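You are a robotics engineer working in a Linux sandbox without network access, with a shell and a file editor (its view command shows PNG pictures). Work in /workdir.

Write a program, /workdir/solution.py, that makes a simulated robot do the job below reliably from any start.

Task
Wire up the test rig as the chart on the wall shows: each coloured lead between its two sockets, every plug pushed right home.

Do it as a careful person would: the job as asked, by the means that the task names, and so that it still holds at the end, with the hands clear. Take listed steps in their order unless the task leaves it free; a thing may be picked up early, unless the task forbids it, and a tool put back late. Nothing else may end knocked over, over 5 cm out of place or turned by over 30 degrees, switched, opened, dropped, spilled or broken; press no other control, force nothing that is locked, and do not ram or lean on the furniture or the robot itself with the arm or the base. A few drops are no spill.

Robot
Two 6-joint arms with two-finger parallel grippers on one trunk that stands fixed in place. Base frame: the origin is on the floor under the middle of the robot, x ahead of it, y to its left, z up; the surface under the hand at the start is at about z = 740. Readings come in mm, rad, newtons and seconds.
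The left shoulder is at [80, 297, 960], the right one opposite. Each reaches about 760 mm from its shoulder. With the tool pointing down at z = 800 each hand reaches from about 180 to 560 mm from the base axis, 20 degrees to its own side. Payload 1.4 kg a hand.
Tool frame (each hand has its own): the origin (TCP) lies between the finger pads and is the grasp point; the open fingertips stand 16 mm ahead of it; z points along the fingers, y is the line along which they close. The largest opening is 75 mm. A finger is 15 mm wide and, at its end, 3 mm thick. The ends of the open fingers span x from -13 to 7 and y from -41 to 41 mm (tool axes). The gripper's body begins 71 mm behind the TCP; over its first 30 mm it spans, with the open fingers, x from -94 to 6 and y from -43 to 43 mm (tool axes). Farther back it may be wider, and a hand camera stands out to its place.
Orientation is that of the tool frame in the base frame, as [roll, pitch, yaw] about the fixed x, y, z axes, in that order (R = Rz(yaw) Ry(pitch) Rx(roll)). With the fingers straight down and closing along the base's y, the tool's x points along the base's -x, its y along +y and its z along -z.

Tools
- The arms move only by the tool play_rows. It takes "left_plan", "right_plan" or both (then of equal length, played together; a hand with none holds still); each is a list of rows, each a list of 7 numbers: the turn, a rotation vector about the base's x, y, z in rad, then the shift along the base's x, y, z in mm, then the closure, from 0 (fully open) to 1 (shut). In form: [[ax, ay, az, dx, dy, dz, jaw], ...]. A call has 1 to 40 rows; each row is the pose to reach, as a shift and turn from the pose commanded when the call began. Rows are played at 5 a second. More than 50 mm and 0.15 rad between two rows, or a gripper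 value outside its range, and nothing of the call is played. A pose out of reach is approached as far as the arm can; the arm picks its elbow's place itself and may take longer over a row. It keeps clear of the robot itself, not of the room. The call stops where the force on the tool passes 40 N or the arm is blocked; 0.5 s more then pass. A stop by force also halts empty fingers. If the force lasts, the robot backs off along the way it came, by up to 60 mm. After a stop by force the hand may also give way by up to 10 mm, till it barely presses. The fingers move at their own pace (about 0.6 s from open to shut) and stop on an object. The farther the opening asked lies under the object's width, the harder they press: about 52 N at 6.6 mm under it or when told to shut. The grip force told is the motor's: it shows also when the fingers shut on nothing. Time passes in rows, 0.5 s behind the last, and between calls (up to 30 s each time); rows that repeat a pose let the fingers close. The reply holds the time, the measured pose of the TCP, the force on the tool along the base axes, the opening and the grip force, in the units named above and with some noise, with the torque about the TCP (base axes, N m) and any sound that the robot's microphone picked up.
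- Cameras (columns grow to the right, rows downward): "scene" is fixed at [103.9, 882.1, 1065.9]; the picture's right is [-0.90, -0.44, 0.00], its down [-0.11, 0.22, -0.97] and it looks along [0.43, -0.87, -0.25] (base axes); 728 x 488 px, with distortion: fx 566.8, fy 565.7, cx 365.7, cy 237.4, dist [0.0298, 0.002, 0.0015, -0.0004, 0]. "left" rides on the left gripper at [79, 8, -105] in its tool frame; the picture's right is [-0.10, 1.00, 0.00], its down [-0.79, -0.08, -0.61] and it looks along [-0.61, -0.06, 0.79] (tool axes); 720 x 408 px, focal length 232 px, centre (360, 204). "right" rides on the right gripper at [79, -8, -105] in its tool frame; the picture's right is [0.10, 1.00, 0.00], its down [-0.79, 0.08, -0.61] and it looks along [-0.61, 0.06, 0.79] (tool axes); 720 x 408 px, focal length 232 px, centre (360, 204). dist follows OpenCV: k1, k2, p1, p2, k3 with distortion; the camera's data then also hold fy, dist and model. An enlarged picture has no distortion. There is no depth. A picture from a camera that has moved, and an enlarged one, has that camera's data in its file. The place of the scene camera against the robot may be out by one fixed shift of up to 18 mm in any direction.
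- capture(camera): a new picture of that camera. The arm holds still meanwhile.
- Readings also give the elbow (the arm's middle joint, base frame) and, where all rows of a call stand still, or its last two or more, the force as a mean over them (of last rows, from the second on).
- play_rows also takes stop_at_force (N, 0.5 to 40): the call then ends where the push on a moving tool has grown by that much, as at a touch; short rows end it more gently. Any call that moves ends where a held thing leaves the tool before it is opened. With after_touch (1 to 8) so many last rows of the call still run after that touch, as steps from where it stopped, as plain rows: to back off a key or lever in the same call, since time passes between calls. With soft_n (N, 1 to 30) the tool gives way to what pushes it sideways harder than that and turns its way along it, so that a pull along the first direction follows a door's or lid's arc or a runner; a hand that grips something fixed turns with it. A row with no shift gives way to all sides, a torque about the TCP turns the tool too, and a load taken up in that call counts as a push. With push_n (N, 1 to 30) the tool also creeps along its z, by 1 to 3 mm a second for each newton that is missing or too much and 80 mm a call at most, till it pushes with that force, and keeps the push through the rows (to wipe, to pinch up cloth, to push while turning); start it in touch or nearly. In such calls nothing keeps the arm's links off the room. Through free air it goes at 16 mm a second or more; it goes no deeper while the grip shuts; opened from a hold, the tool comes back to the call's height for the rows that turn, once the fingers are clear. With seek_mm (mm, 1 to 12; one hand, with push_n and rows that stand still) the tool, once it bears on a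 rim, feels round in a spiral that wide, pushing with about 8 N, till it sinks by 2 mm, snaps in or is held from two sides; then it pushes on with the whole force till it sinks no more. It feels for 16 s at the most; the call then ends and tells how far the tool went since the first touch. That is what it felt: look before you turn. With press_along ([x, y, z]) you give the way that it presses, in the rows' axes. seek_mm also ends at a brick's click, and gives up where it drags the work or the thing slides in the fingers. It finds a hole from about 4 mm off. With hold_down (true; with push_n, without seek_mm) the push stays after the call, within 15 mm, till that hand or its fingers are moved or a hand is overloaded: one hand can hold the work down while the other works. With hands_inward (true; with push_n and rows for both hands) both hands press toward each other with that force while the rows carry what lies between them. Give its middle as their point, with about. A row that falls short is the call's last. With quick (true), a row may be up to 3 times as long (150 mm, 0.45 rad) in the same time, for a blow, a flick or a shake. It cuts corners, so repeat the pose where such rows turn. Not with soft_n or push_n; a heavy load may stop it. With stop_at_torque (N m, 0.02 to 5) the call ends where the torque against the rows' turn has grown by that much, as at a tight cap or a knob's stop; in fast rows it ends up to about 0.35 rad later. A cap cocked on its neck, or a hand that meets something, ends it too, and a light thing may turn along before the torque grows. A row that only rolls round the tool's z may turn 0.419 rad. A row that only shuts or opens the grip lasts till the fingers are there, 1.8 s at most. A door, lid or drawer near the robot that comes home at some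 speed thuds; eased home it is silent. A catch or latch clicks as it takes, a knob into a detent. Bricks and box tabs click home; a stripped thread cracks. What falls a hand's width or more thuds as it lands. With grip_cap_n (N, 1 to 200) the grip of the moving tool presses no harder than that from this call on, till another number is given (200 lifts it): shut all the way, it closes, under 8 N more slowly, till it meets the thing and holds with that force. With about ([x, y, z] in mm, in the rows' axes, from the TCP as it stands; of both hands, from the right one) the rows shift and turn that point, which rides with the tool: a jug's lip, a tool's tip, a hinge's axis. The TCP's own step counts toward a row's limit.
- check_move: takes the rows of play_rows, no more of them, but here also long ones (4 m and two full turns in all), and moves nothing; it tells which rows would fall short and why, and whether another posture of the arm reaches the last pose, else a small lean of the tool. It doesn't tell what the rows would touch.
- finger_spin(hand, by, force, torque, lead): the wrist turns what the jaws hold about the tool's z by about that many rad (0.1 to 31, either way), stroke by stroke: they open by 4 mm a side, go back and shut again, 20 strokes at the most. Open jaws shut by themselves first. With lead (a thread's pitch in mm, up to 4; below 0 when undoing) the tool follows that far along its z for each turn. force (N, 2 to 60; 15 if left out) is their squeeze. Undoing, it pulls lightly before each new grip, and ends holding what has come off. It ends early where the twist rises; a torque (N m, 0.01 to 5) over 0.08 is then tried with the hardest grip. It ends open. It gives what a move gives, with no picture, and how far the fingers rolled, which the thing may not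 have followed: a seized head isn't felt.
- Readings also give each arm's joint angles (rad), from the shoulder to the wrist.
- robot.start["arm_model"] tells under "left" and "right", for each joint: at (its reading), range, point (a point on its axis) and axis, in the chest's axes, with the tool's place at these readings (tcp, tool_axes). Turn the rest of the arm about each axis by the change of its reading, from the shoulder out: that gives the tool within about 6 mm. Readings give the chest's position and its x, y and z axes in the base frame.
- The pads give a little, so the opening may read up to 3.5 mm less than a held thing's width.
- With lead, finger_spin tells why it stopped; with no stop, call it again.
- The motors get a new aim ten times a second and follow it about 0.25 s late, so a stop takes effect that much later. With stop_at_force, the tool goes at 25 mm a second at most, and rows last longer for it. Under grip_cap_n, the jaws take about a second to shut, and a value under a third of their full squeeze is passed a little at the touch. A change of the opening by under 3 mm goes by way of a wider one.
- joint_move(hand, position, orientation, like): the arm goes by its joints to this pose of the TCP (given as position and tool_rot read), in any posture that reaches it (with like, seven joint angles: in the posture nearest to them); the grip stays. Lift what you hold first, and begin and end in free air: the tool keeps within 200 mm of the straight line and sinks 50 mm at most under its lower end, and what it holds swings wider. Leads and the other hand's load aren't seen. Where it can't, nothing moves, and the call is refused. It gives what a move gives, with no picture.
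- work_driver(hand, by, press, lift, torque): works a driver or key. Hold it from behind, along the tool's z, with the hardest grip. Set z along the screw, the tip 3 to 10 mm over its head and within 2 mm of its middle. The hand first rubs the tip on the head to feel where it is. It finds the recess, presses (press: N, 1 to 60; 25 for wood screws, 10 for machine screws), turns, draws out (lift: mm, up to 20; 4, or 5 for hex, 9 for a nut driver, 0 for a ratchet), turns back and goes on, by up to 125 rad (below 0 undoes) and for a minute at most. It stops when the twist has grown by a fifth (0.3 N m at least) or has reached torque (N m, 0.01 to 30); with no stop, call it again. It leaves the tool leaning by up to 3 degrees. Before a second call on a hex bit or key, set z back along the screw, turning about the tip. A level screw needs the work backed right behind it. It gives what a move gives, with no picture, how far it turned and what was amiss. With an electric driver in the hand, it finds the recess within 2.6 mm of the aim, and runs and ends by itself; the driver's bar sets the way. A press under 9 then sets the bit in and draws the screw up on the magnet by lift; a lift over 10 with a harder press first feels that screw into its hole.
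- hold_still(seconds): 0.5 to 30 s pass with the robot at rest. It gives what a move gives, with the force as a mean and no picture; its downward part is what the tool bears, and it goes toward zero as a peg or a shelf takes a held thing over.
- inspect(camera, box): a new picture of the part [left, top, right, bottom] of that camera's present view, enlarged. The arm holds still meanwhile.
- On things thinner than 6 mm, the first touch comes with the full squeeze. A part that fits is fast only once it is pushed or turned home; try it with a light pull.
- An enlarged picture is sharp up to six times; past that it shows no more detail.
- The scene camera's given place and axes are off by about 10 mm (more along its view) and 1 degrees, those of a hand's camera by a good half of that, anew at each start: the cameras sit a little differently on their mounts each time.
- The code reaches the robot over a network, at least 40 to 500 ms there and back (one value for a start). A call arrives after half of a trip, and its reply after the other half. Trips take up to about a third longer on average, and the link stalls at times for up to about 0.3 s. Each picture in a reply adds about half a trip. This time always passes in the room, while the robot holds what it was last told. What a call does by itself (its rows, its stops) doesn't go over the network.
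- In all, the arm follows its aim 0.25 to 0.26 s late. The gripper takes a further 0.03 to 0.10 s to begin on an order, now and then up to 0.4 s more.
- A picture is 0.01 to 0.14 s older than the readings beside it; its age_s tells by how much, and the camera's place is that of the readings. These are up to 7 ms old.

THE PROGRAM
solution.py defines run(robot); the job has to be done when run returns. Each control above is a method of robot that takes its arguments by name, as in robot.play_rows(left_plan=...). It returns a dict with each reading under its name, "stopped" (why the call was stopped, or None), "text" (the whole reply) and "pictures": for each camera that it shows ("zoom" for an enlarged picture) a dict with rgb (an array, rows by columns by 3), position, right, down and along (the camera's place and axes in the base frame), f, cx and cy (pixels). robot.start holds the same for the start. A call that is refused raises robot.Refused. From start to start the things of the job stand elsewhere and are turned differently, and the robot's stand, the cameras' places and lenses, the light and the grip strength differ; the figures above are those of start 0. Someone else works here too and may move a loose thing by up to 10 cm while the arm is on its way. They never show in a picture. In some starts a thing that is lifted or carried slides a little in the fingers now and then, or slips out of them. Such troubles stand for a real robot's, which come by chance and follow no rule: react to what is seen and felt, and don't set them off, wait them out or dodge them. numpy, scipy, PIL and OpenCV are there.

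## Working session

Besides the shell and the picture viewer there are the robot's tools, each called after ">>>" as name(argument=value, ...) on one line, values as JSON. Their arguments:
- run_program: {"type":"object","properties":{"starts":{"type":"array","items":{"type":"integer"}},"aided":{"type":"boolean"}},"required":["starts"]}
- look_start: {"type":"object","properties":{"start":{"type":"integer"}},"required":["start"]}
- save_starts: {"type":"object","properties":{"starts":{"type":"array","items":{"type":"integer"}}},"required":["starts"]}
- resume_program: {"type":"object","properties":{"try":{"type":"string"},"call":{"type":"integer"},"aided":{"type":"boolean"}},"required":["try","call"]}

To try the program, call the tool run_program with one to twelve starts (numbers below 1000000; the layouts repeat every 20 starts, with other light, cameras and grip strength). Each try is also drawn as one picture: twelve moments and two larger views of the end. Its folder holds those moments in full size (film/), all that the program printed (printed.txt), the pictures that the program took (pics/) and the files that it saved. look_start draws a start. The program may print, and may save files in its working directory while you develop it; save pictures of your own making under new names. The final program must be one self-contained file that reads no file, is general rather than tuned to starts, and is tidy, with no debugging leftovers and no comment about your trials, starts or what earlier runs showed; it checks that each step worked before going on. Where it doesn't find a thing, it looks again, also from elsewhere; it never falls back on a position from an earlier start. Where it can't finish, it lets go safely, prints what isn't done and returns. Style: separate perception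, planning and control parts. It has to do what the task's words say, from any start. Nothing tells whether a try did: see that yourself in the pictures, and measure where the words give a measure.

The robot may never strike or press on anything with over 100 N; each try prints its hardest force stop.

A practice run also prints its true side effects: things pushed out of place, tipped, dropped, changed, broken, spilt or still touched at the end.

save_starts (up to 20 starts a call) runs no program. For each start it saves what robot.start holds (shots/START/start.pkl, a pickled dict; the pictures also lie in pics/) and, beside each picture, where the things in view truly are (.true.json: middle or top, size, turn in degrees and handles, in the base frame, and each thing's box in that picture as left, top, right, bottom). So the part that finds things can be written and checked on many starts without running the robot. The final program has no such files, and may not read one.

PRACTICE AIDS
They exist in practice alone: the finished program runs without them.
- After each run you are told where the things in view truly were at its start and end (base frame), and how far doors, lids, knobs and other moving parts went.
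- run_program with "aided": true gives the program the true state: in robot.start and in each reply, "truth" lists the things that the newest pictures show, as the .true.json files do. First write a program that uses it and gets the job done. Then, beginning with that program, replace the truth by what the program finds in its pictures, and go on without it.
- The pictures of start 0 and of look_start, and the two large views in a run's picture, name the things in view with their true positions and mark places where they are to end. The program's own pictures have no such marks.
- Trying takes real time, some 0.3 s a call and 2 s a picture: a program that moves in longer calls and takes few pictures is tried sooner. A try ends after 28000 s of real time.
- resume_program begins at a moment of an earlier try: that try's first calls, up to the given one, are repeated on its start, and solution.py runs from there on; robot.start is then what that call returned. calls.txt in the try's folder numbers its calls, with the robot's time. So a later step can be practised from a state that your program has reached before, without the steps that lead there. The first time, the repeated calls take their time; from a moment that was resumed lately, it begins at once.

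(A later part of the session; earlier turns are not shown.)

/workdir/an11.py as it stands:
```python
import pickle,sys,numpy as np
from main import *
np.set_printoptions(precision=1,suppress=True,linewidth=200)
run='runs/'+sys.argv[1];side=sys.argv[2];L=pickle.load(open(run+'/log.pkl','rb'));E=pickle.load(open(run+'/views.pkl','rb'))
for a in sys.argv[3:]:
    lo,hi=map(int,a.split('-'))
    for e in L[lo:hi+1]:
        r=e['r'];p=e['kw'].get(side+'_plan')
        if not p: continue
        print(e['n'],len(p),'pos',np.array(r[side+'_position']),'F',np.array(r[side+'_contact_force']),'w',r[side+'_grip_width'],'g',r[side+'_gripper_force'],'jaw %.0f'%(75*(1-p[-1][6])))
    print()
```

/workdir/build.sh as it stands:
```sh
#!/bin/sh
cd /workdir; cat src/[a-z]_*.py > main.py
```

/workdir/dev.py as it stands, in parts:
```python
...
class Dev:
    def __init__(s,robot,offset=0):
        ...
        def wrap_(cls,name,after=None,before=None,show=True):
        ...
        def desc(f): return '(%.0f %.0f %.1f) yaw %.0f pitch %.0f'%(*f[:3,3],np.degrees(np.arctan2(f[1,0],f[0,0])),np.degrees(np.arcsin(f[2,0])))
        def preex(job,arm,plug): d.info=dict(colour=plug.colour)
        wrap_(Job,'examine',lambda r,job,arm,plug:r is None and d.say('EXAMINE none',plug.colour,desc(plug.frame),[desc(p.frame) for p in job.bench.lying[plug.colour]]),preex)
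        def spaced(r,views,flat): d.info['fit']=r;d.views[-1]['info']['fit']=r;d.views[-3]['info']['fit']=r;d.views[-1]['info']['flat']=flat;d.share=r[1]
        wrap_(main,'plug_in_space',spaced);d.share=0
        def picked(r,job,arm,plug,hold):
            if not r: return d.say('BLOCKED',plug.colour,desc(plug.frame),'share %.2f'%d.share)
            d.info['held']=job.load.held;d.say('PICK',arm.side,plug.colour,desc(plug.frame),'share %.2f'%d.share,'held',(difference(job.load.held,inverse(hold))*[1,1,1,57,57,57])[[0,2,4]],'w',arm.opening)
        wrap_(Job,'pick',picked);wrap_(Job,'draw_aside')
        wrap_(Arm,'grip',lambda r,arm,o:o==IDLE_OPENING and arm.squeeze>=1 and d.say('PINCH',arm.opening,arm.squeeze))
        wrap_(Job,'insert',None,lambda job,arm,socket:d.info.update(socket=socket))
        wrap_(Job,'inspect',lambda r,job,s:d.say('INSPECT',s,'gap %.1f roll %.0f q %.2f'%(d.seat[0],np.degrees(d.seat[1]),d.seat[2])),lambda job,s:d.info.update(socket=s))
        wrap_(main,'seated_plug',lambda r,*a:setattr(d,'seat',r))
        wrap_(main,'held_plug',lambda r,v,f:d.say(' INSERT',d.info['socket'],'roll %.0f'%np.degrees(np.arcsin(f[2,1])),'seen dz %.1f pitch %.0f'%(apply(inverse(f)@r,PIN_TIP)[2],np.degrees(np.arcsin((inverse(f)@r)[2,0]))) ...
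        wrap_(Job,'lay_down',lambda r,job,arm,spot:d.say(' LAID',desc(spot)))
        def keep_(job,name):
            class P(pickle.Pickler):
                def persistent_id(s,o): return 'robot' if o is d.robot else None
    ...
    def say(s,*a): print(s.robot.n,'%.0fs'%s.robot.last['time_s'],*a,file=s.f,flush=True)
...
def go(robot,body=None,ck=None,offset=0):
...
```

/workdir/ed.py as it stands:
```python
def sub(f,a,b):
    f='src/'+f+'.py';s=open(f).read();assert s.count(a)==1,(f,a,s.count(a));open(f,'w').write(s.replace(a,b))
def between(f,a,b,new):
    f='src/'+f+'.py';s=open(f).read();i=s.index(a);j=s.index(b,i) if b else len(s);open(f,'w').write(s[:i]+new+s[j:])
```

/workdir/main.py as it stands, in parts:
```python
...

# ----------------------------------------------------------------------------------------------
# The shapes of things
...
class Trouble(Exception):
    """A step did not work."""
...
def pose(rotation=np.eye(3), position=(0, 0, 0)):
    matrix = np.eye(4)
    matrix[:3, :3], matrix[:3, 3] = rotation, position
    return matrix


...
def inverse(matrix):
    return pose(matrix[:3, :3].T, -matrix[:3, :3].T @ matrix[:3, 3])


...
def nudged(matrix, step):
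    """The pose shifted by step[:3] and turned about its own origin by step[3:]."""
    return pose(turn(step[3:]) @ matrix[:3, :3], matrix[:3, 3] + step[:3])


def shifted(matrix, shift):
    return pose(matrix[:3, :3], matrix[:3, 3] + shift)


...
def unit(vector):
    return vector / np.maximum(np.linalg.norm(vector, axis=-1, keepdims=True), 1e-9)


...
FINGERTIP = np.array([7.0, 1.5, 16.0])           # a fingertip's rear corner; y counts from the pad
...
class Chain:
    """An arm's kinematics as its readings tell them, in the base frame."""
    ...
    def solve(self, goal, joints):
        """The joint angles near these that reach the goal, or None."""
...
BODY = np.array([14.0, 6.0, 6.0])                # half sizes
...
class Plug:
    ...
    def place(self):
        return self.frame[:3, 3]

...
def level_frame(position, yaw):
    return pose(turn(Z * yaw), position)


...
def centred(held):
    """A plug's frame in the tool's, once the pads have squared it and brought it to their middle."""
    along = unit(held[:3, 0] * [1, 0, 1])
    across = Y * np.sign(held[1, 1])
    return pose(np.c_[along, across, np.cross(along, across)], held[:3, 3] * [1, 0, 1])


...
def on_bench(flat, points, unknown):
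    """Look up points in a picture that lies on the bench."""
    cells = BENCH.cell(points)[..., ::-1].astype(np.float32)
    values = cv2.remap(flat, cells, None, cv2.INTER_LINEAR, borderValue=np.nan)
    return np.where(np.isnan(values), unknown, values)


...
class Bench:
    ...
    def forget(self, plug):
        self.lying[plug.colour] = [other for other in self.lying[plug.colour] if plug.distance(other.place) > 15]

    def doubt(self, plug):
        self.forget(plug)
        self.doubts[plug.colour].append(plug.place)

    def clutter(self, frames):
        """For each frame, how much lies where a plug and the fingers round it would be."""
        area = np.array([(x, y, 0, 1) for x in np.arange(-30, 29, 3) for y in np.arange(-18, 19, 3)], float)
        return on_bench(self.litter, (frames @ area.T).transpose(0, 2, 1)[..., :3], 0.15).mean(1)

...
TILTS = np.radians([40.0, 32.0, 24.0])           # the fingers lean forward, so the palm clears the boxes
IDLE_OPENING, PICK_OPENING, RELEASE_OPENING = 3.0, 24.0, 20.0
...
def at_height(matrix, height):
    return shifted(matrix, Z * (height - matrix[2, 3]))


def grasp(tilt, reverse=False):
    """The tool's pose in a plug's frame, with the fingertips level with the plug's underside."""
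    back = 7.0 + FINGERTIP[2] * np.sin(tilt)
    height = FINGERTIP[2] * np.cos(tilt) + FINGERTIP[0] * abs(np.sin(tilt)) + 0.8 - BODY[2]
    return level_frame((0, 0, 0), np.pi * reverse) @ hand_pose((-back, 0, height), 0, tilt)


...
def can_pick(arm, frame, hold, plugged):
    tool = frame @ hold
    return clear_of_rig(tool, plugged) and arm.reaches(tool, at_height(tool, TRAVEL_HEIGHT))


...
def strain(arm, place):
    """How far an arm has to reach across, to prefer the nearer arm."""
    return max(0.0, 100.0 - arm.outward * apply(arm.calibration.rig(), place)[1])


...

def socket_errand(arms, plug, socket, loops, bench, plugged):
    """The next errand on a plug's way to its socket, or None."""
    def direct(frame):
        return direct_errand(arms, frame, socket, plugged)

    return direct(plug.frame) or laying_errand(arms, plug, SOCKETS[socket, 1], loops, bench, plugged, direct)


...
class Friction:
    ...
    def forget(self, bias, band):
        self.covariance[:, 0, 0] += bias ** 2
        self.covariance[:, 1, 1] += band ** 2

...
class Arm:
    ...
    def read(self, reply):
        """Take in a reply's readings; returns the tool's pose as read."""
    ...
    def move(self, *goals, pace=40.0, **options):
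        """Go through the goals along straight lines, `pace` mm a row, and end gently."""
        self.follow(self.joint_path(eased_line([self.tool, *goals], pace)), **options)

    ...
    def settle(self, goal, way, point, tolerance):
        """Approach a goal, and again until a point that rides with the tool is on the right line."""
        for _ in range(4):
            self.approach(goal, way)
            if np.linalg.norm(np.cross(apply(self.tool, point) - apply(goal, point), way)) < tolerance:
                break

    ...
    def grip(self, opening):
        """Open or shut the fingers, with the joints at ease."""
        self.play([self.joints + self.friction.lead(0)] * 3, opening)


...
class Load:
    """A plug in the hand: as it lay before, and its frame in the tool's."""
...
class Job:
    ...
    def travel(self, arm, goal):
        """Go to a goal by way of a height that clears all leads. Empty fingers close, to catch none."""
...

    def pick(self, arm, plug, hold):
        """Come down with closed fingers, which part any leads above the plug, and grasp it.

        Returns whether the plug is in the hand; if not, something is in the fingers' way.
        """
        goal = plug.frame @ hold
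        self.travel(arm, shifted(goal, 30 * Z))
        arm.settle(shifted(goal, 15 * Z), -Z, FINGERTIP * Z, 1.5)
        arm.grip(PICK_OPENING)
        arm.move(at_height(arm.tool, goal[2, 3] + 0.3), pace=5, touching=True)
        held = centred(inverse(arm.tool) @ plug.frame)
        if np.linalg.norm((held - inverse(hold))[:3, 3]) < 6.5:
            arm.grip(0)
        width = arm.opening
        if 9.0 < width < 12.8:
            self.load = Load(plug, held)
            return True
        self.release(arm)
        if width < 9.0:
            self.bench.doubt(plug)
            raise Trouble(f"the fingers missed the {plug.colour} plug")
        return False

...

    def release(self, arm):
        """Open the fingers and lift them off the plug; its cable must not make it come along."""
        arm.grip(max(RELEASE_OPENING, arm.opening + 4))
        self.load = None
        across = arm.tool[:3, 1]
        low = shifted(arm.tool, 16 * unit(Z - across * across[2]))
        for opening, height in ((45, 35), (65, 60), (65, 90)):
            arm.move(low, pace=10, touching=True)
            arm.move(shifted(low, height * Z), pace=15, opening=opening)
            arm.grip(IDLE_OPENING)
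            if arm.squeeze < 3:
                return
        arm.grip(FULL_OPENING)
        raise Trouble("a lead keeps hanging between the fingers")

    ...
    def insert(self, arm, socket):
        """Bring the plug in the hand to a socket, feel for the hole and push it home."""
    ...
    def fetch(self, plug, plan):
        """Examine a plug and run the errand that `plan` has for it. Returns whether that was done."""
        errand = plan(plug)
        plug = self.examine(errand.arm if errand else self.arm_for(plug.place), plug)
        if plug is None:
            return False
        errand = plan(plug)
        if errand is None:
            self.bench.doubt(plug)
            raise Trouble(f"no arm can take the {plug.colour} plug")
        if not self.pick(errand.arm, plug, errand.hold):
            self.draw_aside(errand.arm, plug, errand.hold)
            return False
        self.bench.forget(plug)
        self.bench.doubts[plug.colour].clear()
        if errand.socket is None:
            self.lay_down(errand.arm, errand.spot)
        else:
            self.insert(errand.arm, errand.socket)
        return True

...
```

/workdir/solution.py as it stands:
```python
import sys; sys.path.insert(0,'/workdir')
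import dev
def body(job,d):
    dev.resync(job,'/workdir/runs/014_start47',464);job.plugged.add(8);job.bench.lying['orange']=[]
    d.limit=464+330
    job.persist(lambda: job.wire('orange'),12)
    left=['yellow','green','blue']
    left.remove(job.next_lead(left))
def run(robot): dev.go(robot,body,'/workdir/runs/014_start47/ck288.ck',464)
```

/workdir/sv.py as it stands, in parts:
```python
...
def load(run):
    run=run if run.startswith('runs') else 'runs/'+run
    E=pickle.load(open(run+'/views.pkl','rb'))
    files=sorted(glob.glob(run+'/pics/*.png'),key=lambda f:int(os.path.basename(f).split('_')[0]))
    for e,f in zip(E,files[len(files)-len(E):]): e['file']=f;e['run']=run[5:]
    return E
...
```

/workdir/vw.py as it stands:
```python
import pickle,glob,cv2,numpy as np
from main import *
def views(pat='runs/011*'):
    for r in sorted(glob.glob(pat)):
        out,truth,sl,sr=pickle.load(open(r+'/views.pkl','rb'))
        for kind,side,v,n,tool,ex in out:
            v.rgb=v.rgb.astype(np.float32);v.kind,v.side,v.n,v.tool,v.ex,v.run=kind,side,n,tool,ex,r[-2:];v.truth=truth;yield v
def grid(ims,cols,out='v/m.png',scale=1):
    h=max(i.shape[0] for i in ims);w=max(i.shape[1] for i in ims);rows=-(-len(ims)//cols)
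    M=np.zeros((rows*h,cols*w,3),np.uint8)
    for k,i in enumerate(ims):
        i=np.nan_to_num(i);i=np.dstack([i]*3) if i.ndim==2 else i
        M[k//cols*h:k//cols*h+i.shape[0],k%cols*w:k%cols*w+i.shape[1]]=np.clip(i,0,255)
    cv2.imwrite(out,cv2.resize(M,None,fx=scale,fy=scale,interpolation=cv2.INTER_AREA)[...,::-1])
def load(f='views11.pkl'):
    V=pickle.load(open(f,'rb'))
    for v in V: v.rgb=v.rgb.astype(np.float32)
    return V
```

View /workdir/v/m.png

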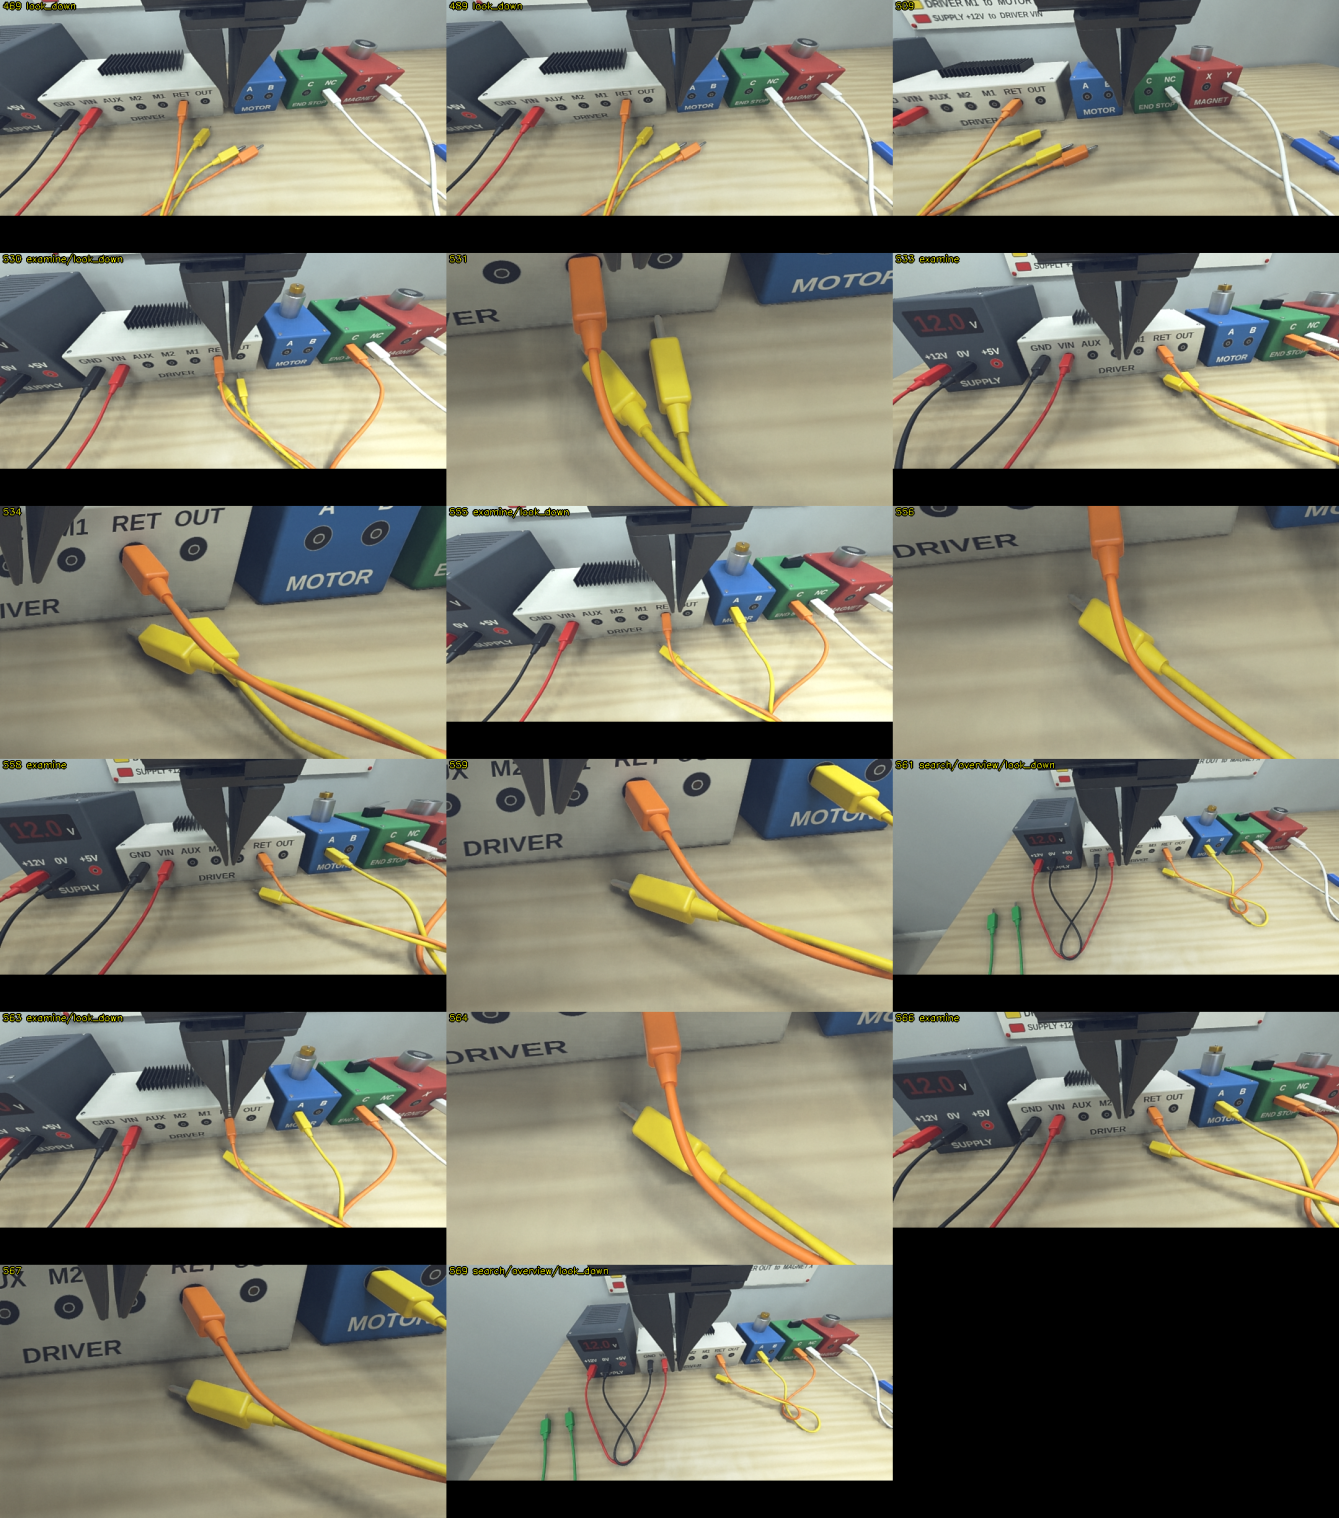

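```bash
cd /workdir; sed -i "s/for e in L\[lo:hi+1\]:/for e in [e for e in L if lo<=e['n']<=hi]:/" an11.py; python3 an11.py 016_start47 left 473-487 510-516 | cut -c1-100; python3 - <<'E'
from sv import *
E=load('016_start47')
for e in E:
    if 'fit' in e['info'] and e['n'] in (472,473,559,567): print(e['n'],e['info']['fit'][0][:3,3],e['info']['fit'][0][:3,0].round(2).tolist(),e['info']['fit'][1],e['rig'][:3,3])
E
```

```text
474 19 pos [473.9  56.  788.1] F [-0.4  0.3  0.6] w 3.6 g 0.0 jaw 3
475 11 pos [471.4  52.5 773.9] F [ 1.6 -0.9  1.1] w 3.6 g 0.1 jaw 3
476 3 pos [471.4  51.5 774.5] F [-1.4  0.  -0.3] w 23.6 g 0.1 jaw 24
477 5 pos [476.8  47.6 764.5] F [-0.2 -0.6  4. ] w 23.6 g 0.2 jaw 24
478 3 pos [476.9  47.7 764.1] F [ 0.  -0.8 -1.3] w 27.6 g 0.1 jaw 28
479 4 pos [481.2  45.8 785.7] F [ 0.7  0.  -2.4] w 27.6 g 0.0 jaw 28
480 5 pos [478.4  48.  816.4] F [-0.4  0.5 -2.3] w 44.8 g 0.0 jaw 45
481 3 pos [478.1  48.3 815.9] F [ 0.   0.6 -0.4] w 3.2 g 0.0 jaw 3
482 12 pos [472.1  42.2 775.9] F [0.2 0.  1.6] w 3.2 g 0.0 jaw 3
483 11 pos [472.5  46.9 776.7] F [0.8 0.3 1.3] w 3.2 g 0.2 jaw 3
484 11 pos [469.9  46.  776.6] F [0.6 0.5 0.9] w 3.2 g 0.2 jaw 3
485 11 pos [469.9  43.9 774.1] F [ 0.2 -0.7  1.6] w 3.2 g 0.0 jaw 3
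486 9 pos [451.   33.9 769. ] F [ 4.  -0.8 -1.1] w 3.2 g 0.0 jaw 3
487 7 pos [452.   35.1 822.8] F [ 0.   0.6 -2.4] w 3.2 g 0.0 jaw 3

511 19 pos [469.8  53.1 787.8] F [ 0.8 -0.8  1.8] w 2.4 g 0.0 jaw 3
512 11 pos [470.7  51.9 772.4] F [0.3 0.1 2.4] w 2.4 g 0.0 jaw 3
513 3 pos [471.6  51.9 773.2] F [-0.9 -0.3 -0.3] w 24.0 g 0.0 jaw 24
514 5 pos [475.7  49.6 763. ] F [-1.   0.3  3. ] w 24.0 g 0.0 jaw 24
515 3 pos [476.7  47.8 765.3] F [0.  0.3 0.6] w 10.8 g 52.2 jaw 0
516 19 pos [485.9 -72.9 802.7] F [ 0.5 -0.8  0.8] w 10.8 g 52.4 jaw 0

473 [ -71.6 -149.2    6. ] [0.4, -0.92, -0.0] 1.0 [543.7 187.4 733.5]
559 [-42.  -65.1   9.3] [0.73, 0.64, -0.24] 0.900990099009901 [543.8 187.8 733.2]
567 [-42.8 -64.9   9.5] [0.73, 0.63, -0.25] 0.9411764705882353 [543.8 187.9 733.3]
```

```bash
cd /workdir; cat > an9.py <<'E'
import pickle,sys,numpy as np
from main import *
np.set_printoptions(precision=2,suppress=True,linewidth=200)
run='runs/'+sys.argv[1];side=sys.argv[2];L=pickle.load(open(run+'/log.pkl','rb'))
base=pickle.load(open('runs/'+sys.argv[5]+'/log.pkl','rb'))[:L[0]['n']+1 if L[0]['n'] else L[1]['n']] if len(sys.argv)>5 else L[:1]
L=base+L[1:];ch=Chain(L[0]['r'],side)
def tool(r): return pose(Rotation.from_euler('xyz',r[side+'_tool_rot']).as_matrix(),r[side+'_position'])
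cmd=tool(L[0]['r']);q=ch.solve(cmd,ch.home);c0=q
for e in L[1:]:
    p=e['kw'].get(side+'_plan')
    if e['n']>int(sys.argv[4]): break
    if not p: continue
    rows=[nudged(cmd,np.roll(r[:6],3)) for r in p]
    cmd=rows[-1];q1=ch.solve(tool(e['r']),np.array(e['r'][side+'_joint angles'])[Chain.JOINTS])
    if e['r']['stopped']: cmd=tool(e['r'])
    if e['n']>=int(sys.argv[3]):
        print(e['n'],len(p),'dq',np.degrees(q1-q),'lead',np.degrees(ch.solve(cmd,q1)-q1))
        if len(p)==5: print(np.degrees([ch.solve(r,q1)-q for r in rows]))
    q=q1
E
python3 an9.py 016_start47 left 474 477 014_start47; python3 an9.py 016_start47 left 512 514 014_start47;  python3 an9.py 016_start47 left 538 541 014_start47; cat runs/014_start{63,69,45}/trace.txt | grep PICK | sed 's/.*PICK \([a-z]*\).*yaw \([-0-9]*\).*held/\1 \2/' | tr '\n' ';' | tr -s ' ' | cut -c1-2200
```

```text
474 19 dq [-15.94  -9.93  33.5  -35.72 -40.17 -70.79] lead [-0.1   1.42  0.42 -0.67 -1.15 -0.75]
475 11 dq [ 0.34  1.96  0.75 -2.83 -0.57 -0.3 ] lead [-0.02  1.4   0.69 -1.07 -0.85 -0.61]
476 3 dq [ 0.1  -0.04 -0.02 -0.08 -0.01  0.13] lead [ 0.03 -0.25 -0.46  0.16  0.01 -0.06]
477 5 dq [ 0.11  1.98  0.23 -3.97 -0.09  0.03] lead [0.01 1.87 0.63 0.32 0.09 0.04]
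[[ 0.13  1.86  0.68 -1.48 -0.    0.08]
 [ 0.13  2.62  0.77 -2.32 -0.    0.08]
 [ 0.13  3.38  0.83 -3.15 -0.    0.08]
 [ 0.13  3.85  0.86 -3.65 -0.    0.08]
 [ 0.13  3.85  0.86 -3.65 -0.    0.08]]
512 11 dq [ 0.    2.32  0.48 -3.14 -0.28 -0.2 ] lead [ 0.18  1.44  0.38 -0.49  0.75  0.68]
513 3 dq [-0.06 -0.01 -0.2   0.16 -0.05 -0.07] lead [-0.06 -0.3  -0.37  0.24 -0.12 -0.04]
514 5 dq [-0.16  1.93  0.22 -3.41 -0.59  0.02] lead [ 0.04  1.8   0.46  0.3   0.42 -0.13]
[[-0.12  1.74  0.5  -0.93 -0.16 -0.11]
 [-0.12  2.5   0.59 -1.78 -0.16 -0.11]
 [-0.12  3.27  0.66 -2.61 -0.16 -0.11]
 [-0.12  3.73  0.68 -3.11 -0.16 -0.11]
 [-0.12  3.73  0.68 -3.11 -0.16 -0.11]]
538 12 dq [ 0.26 -0.51  0.42 -0.26  0.39 -0.05] lead [ 0.34  1.58  0.52 -0.9   0.74  0.86]
539 11 dq [ 0.15  0.45  0.   -0.44 -0.53  0.12] lead [ 0.29  1.36  0.46 -0.59  1.    0.78]
540 3 dq [-0.04 -0.06 -0.07  0.07  0.02  0.04] lead [ 0.   -0.32 -0.64  0.41 -0.07 -0.02]
541 5 dq [ 0.03  1.8   0.1  -2.53 -0.07  0.02] lead [-0.06  1.84  0.54 -0.54  0.02  0.  ]
[[-0.03  1.6   0.5  -0.88 -0.06  0.02]
 [-0.03  2.37  0.57 -1.73 -0.06  0.02]
 [-0.03  3.16  0.62 -2.57 -0.06  0.02]
 [-0.03  3.64  0.64 -3.07 -0.06  0.02]
 [-0.03  3.64  0.64 -3.07 -0.06  0.02]]
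right 3 [ 1.8 0. -0. ] w 10.8;right 36 [1. 0.1 0.1] w 10.8;right 6 [0.3 1. 0.1] w 10.8;right 38 [0.7 0.1 0. ] w 10.8;right 12 [1. 0. 0.] w 10.8;right 58 [ 1.6 -0.4 0.2] w 10.8;left 6 [-0.8 1.3 -0.1] w 10.8;left 25 [-0.7 0.8 -0.2] w 10.8;left -3 [-1.4 1.5 -0.4] w 10.7;left -35 [ 0.4 0.4 -0.1] w 10.7;left -7 [-0.2 1.3 -0.1] w 10.9;left -58 [0.4 0. 0. ] w 10.8;left -15 [-0.3 1.2 -0.2] w 10.7;right -54 [-0. 1.6 -0. ] w 10.7;left -22 [-0.4 1.3 -0.2] w 10.8;left 58 [0.6 0.1 0.1] w 10.8;right 1 [-1.3 1.5 -0.3] w 10.8;right -66 [ 0.4 0.9 -0.1] w 10.8;left 0 [ 0.2 1.1 -0. ] w 10.9;right -40 [ 3.7 -0.9 0.5] w 10.8;right -54 [-0.3 0.7 -0.2] w 10.8;right -7 [-0.6 1. -0.1] w 10.7;right 46 [-1.8 0.6 -0.3] w 10.8;right 23 [-0.7 0.7 -0.1] w 10.7;right 37 [ 0. 0.1 -0.1] w 10.8;left 11 [0.6 0.5 0.1] w 10.7;right 71 [ 0.3 1.6 -0.5] w 10.7;left -11 [-2.6 1.8 -0.7] w 10.7;left 32 [-2.5 0.6 -0.5] w 10.8;left 10 [-2.1 0.7 -0.6] w 10.8;left -45 [0.1 0.2 0.1] w 10.7;left -8 [-0.7 0.4 -0.2] w 10.7;left -46 [1.8 0.6 0.1] w 10.8;left 15 [ 0.6 1.9 -0.1] w 10.8;right -52 [1.2 0.9 0.3] w 10.8;left -28 [-0. 0.9 -0.1] w 10.7;left 60 [ 0.5 -0.6 0.1] w 10.8;right 12 [-0.3 0.6 -0.3] w 10.7;right -65 [0.4 1.2 0.2] w 10.8;right -41 [1. 0.4 0.1] w 10.8;right -53 [-2. 1.6 -0. ] w 10.8;left -14 [-0.1 0.6 -0.1] w 10.8;left -31 [ 0.1 -0.1 -0.2] w 10.8;left -32 [-0.6 1. -0.1] w 10.8;left -15 [0.8 0.1 0.3] w 10.8;left -27 [-1. 0. -0.5] w 10.8;left -0 [ 0. 0.5 -0.1] w 10.8;left -39 [-2.7 1.3 -0.6] w 10.8;right 8 [ 0.2 1. -0. ] w 10.8;right 33 [0.3 0.2 0.2] w 10.8;right 4 [-0.3 0.6 0.1] w 10.8;right 54 [-0.4 0.1 -0. ] w 10.8;right 28 [-0.6 -0.1 0.1] w 10.8;right -63 [-0.6 -0.1 -0.1] w 10.8;right -3 [-0.4 0.1 -0.2] w 10.8;right 72 [-1.2 0.8 -0.1] w 10.8;left -2 [2. 0.1 0.3] w 10.8;left 68 [-0.3 0.1 0. ] w 10.8;right -31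 [-1. 1. -0.3] w 10.8;right -68 [ 0.7 -0.3 0.2] w 10.8;
```

```bash
cd /workdir; python3 - <<'E'
from ed import *
between('e_held','    def clutter(self','# ------','''    def clutter(self, frames, xs=range(-30, 29, 3), ys=range(-18, 19, 3)):
        """For each plug's frame, how much lies on this part of the bench around it."""
        area = np.array([(x, y, 0, 1) for x in xs for y in ys], float)
        return on_bench(self.litter, (frames @ area.T).transpose(0, 2, 1)[..., :3], 0.15).mean(1)


''')
sub('g_plan','''def socket_errand(arms''','''def cable_hold(arms, plug, bench, plugged):
    """For a plug that can't be grasped: an arm, its tool pose on the cable and a pull to a freer place."""
    flat = level_frame((*plug.place[:2], BODY[2]), plug.yaw)
    left, right = (bench.clutter(flat[None], range(-30, 15, 3), side * np.arange(10, 28, 2)) for side in (1, -1))
    pull = 45 * unit(flat[:3, 1] * (1 if left < right else -1) - X * (0.7 if plug.place[0] > -120 else 0))
    spots = np.array([flat @ pose(position=-X * back) for back in (20, 30, 40, 50)])
    crowding = bench.clutter(spots, range(-10, 2, 2), (-16, -13, -10, -7, 7, 10, 13, 16)) + [0, 0.03, 0.06, 0.1]
    for spot, reverse, tilt, arm in itertools.product(spots[np.argsort(crowding)], (False, True), TILTS[::2],
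                                                      sorted(arms, key=lambda arm: strain(arm, plug.place))):
        if all(can_pick(arm, end, grasp(tilt, reverse), plugged) for end in (spot, shifted(spot, pull))):
            return arm, spot @ grasp(tilt, reverse), pull
    raise Trouble(f"no arm can take the {plug.colour} plug")


def socket_errand(arms''')
between('m_job','    def pick(self','    def release(self','''    def straddle(self, arm, goal):
        """Come down with closed fingers, which part any leads in the way, and open them round a thing."""
        self.travel(arm, shifted(goal, 30 * Z))
        arm.settle(shifted(goal, 15 * Z), -Z, FINGERTIP * Z, 1.5)
        arm.grip(PICK_OPENING)
        arm.move(at_height(arm.tool, goal[2, 3] + 0.3), pace=5, touching=True)

    def pick(self, arm, plug, hold):
        """Grasp a plug. Returns whether it is in the hand; if not, something is in the fingers' way."""
        self.straddle(arm, plug.frame @ hold)
        held = centred(inverse(arm.tool) @ plug.frame)
        along, _, above = (inverse(held) - hold)[:3, 3]
        if -5 < along < 8 and above < 6:
            arm.grip(0)
        width = arm.opening
        if 9.0 < width < 12.8:
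            self.load = Load(plug, held)
            return True
        self.release(arm)
        if width < 9.0:
            self.bench.doubt(plug)
            raise Trouble(f"the fingers missed the {plug.colour} plug")
        return False

    def draw_out(self, plug):
        """Pinch a plug's cable lightly, and draw the plug away from what keeps the fingers off it."""
        arm, goal, pull = cable_hold(self.arms, plug, self.bench, self.plugged)
        self.straddle(arm, goal)
        arm.grip(IDLE_OPENING)
        arm.move(shifted(arm.tool, pull + 5 * Z), pace=10, touching=True)
        self.release(arm)

''')
between('m_job','''        if errand is None:
            self.bench.doubt(plug)''','        self.bench.forget(plug)\n        self.bench.doubts','''        if errand is None:
            self.bench.doubt(plug)
        if errand is None or not self.pick(errand.arm, plug, errand.hold):
            self.draw_out(plug)
            return False
''')
d=open('dev.py').read()
d=d.replace("wrap_(Job,'draw_aside')","wrap_(Job,'draw_out',lambda r,job,plug:d.say('DRAWN',plug.colour,desc(plug.frame)))").replace("lambda r,arm,o:o==IDLE_OPENING and","lambda r,arm,o:o==IDLE_OPENING and d.stack[-1:]!=['draw_out'] and")
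open('dev.py','w').write(d)
E
./build.sh; python3 -c "import dev"
```

```text
(no output)
```

>>> resume_program(try="014_start47", call=464)

```text
start 47: the program ran to its end; ended at 1255 s after 209 calls; force stops 0; side effects: none; picture: runs/017_start47/film.png
truly, at the start (base frame, mm): green test lead middle [344.0, 315.0, 744.0]; green test plug middle [432.0, 383.0, 746.0], turned -63.0 degrees; green test plug middle [451.0, 346.0, 746.0], turned -63.0 degrees; red test lead middle [361.0, 261.0, 742.0]; red test plug middle [470.0, 284.0, 746.0], turned -86.0 degrees; red test plug middle [472.0, 242.0, 746.0], turned -89.0 degrees; white test lead middle [370.0, 176.0, 742.0]; white test plug middle [485.0, 195.0, 746.0], turned -87.0 degrees; white test plug middle [474.0, 158.0, 746.0], turned -88.0 degrees; black test lead middle [327.0, 110.0, 742.0]; black test plug middle [426.0, 118.0, 746.0], turned -106.0 degrees; black test plug middle [443.0, 74.0, 746.0], turned -103.0 degrees; orange test lead middle [369.0, -4.0, 742.0]; orange test plug middle [479.0, 15.0, 746.0], turned -91.0 degrees; orange test plug middle [478.0, -27.0, 746.0], turned -91.0 degrees; yellow test lead middle [375.0, -86.0, 742.0]
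truly, at the end (base frame, mm): green test lead middle [344.0, 420.0, 742.0]; green test plug middle [441.0, 479.0, 746.0], turned -66.0 degrees; green test plug middle [451.0, 441.0, 746.0], turned -65.0 degrees; red test lead middle [434.0, 332.0, 763.0]; red test plug middle [536.0, 410.0, 782.0], turned -90.0 degrees; red test plug middle [536.0, 252.0, 782.0], turned -91.0 degrees; white test lead middle [437.0, -150.0, 765.0]; white test plug middle [536.0, -196.0, 782.0], turned -89.0 degrees; white test plug middle [536.0, -102.0, 782.0], turned -89.0 degrees; black test lead middle [436.0, 330.0, 765.0]; black test plug middle [536.0, 284.0, 782.0], turned -90.0 degrees; black test plug middle [536.0, 378.0, 782.0], turned -90.0 degrees; orange test lead middle [464.0, 36.0, 763.0]; orange test plug middle [536.0, -69.0, 782.0], turned -91.0 degrees; orange test plug middle [536.0, 124.0, 782.0], turned -90.0 degrees; yellow test lead middle [454.0, 68.0, 761.0]
```

```bash
cd /workdir; grep -v "settle" runs/017_start47/trace.txt | cut -c1-150 | head -50
```

```text
481 899s BLOCKED orange (-72 -150 6.0) yaw -66 pitch -0 share 1.00
494 924s DRAWN orange (-72 -150 6.0) yaw -66 pitch -0
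509 949s BLOCKED orange (-73 -152 6.0) yaw -67 pitch -0 share 1.00
521 972s DRAWN orange (-73 -152 6.0) yaw -67 pitch -0
523 976s EXAMINE none orange (-72 -152 6.0) yaw -68 pitch 0 []
536 996s PICK left orange (-134 -163 8.2) yaw -100 pitch 1 share 0.97 held [-0.5 -0.2 -0.3] w 10.8
540 1004s  INSERT 12 roll -11 seen dz -3.5 pitch 0
542 1010s  push 8 [-2.9 -0.2 -0. ] -> [ 7.6  0.4 -0. ] w 10.8 
543 1013s  push 18 [ 7.6  0.4 -0. ] -> [12.6  0.7 -0.3] w 10.8 SNAP
549 1022s PLAN 1.8 yellow green blue {'yel': [-92, -206], 'gre': [256, 294], 'blu': [-416, -462]}
561 1042s PICK left yellow (-24 -94 6.0) yaw 25 pitch -0 share 0.89 held [-1.6  3.2 -0.3] w 11.2
565 1048s  INSERT 7 roll 0 seen dz -1.0 pitch -6
567 1054s  push 8 [-5.4 -0.3 -0.3] -> [ 8.1 -0.3  0.1] w 11.2 
568 1057s  push 18 [ 8.1 -0.3  0.1] -> [15.5 -0.4 -0.2] w 11.2 SNAP
591 1097s DRAWN yellow (-15 -214 6.0) yaw -22 pitch -0
610 1130s BLOCKED yellow (-36 -251 6.0) yaw -50 pitch -0 share 0.86
621 1150s DRAWN yellow (-36 -251 6.0) yaw -50 pitch -0
635 1172s BLOCKED yellow (-61 -268 6.0) yaw -64 pitch 0 share 1.00
647 1199s DRAWN yellow (-61 -268 6.0) yaw -64 pitch 0
660 1228s PICK left yellow (-67 -273 6.0) yaw -67 pitch 0 share 1.00 held [5.4 2.6 1.1] w 10.8
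664 1235s  INSERT 10 roll 0 seen dz 7.6 pitch 7
668 1246s  push 8 [-4.5  0.5  0.2] -> [ 6.3  0.3 -1.2] w 10.8 
669 1250s  push 18 [ 6.3  0.3 -1.2] -> [12.7 -0.2 -1.1] w 10.8 SNAP
673 1255s END real 738
```

```bash
cd /workdir; cat > stub.py <<'E'
import sys; sys.path.insert(0,'/workdir')
import dev
def run(robot): dev.go(robot)
E
cp stub.py solution.py; cat > stat.sh <<'E'
#!/bin/sh
for d in runs/$1_*; do t=$d/trace.txt; echo ${d#runs/} ins $(grep -c INSERT $t) feel $(grep -c "push 8" $t) snap $(grep -c SNAP $t) laid $(grep -c LAID $t) none $(grep -c "EXAMINE none" $t) blocked $(grep -c BLOCKED $t) pinch $(grep -c PINCH $t) trouble $(grep -c "TROUBLE\|STOP" $t) maxgap $(grep INSPECT $t | awk '{print $6}' | sort -n | tail -1) minq $(grep INSPECT $t | awk '{print $10}' | sort -n | head -1) minshare $(grep PICK $t | sed 's/.*share //' | sort -n | head -1 | cut -c1-4) $(tail -1 $t); done
E
chmod +x stat.sh; ./stat.sh 014
```

```text
014_start45 ins 14 feel 15 snap 14 laid 5 none 2 blocked 0 pinch 0 trouble 0 maxgap 1.5 minq 0.67 minshare 0.65 492 886s END real 1298
014_start47 ins 15 feel 58 snap 13 laid 9 none 37 blocked 0 pinch 0 trouble 16 maxgap 1.5 minq 0.55 minshare 0.81 1640 3174s END real 4442
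014_start63 ins 14 feel 15 snap 14 laid 6 none 0 blocked 0 pinch 0 trouble 0 maxgap 5.5 minq 0.64 minshare 0.83 524 939s END real 1334
014_start69 ins 14 feel 14 snap 14 laid 6 none 0 blocked 0 pinch 0 trouble 0 maxgap 1.5 minq 0.62 minshare 0.88 496 963s END real 1327
```

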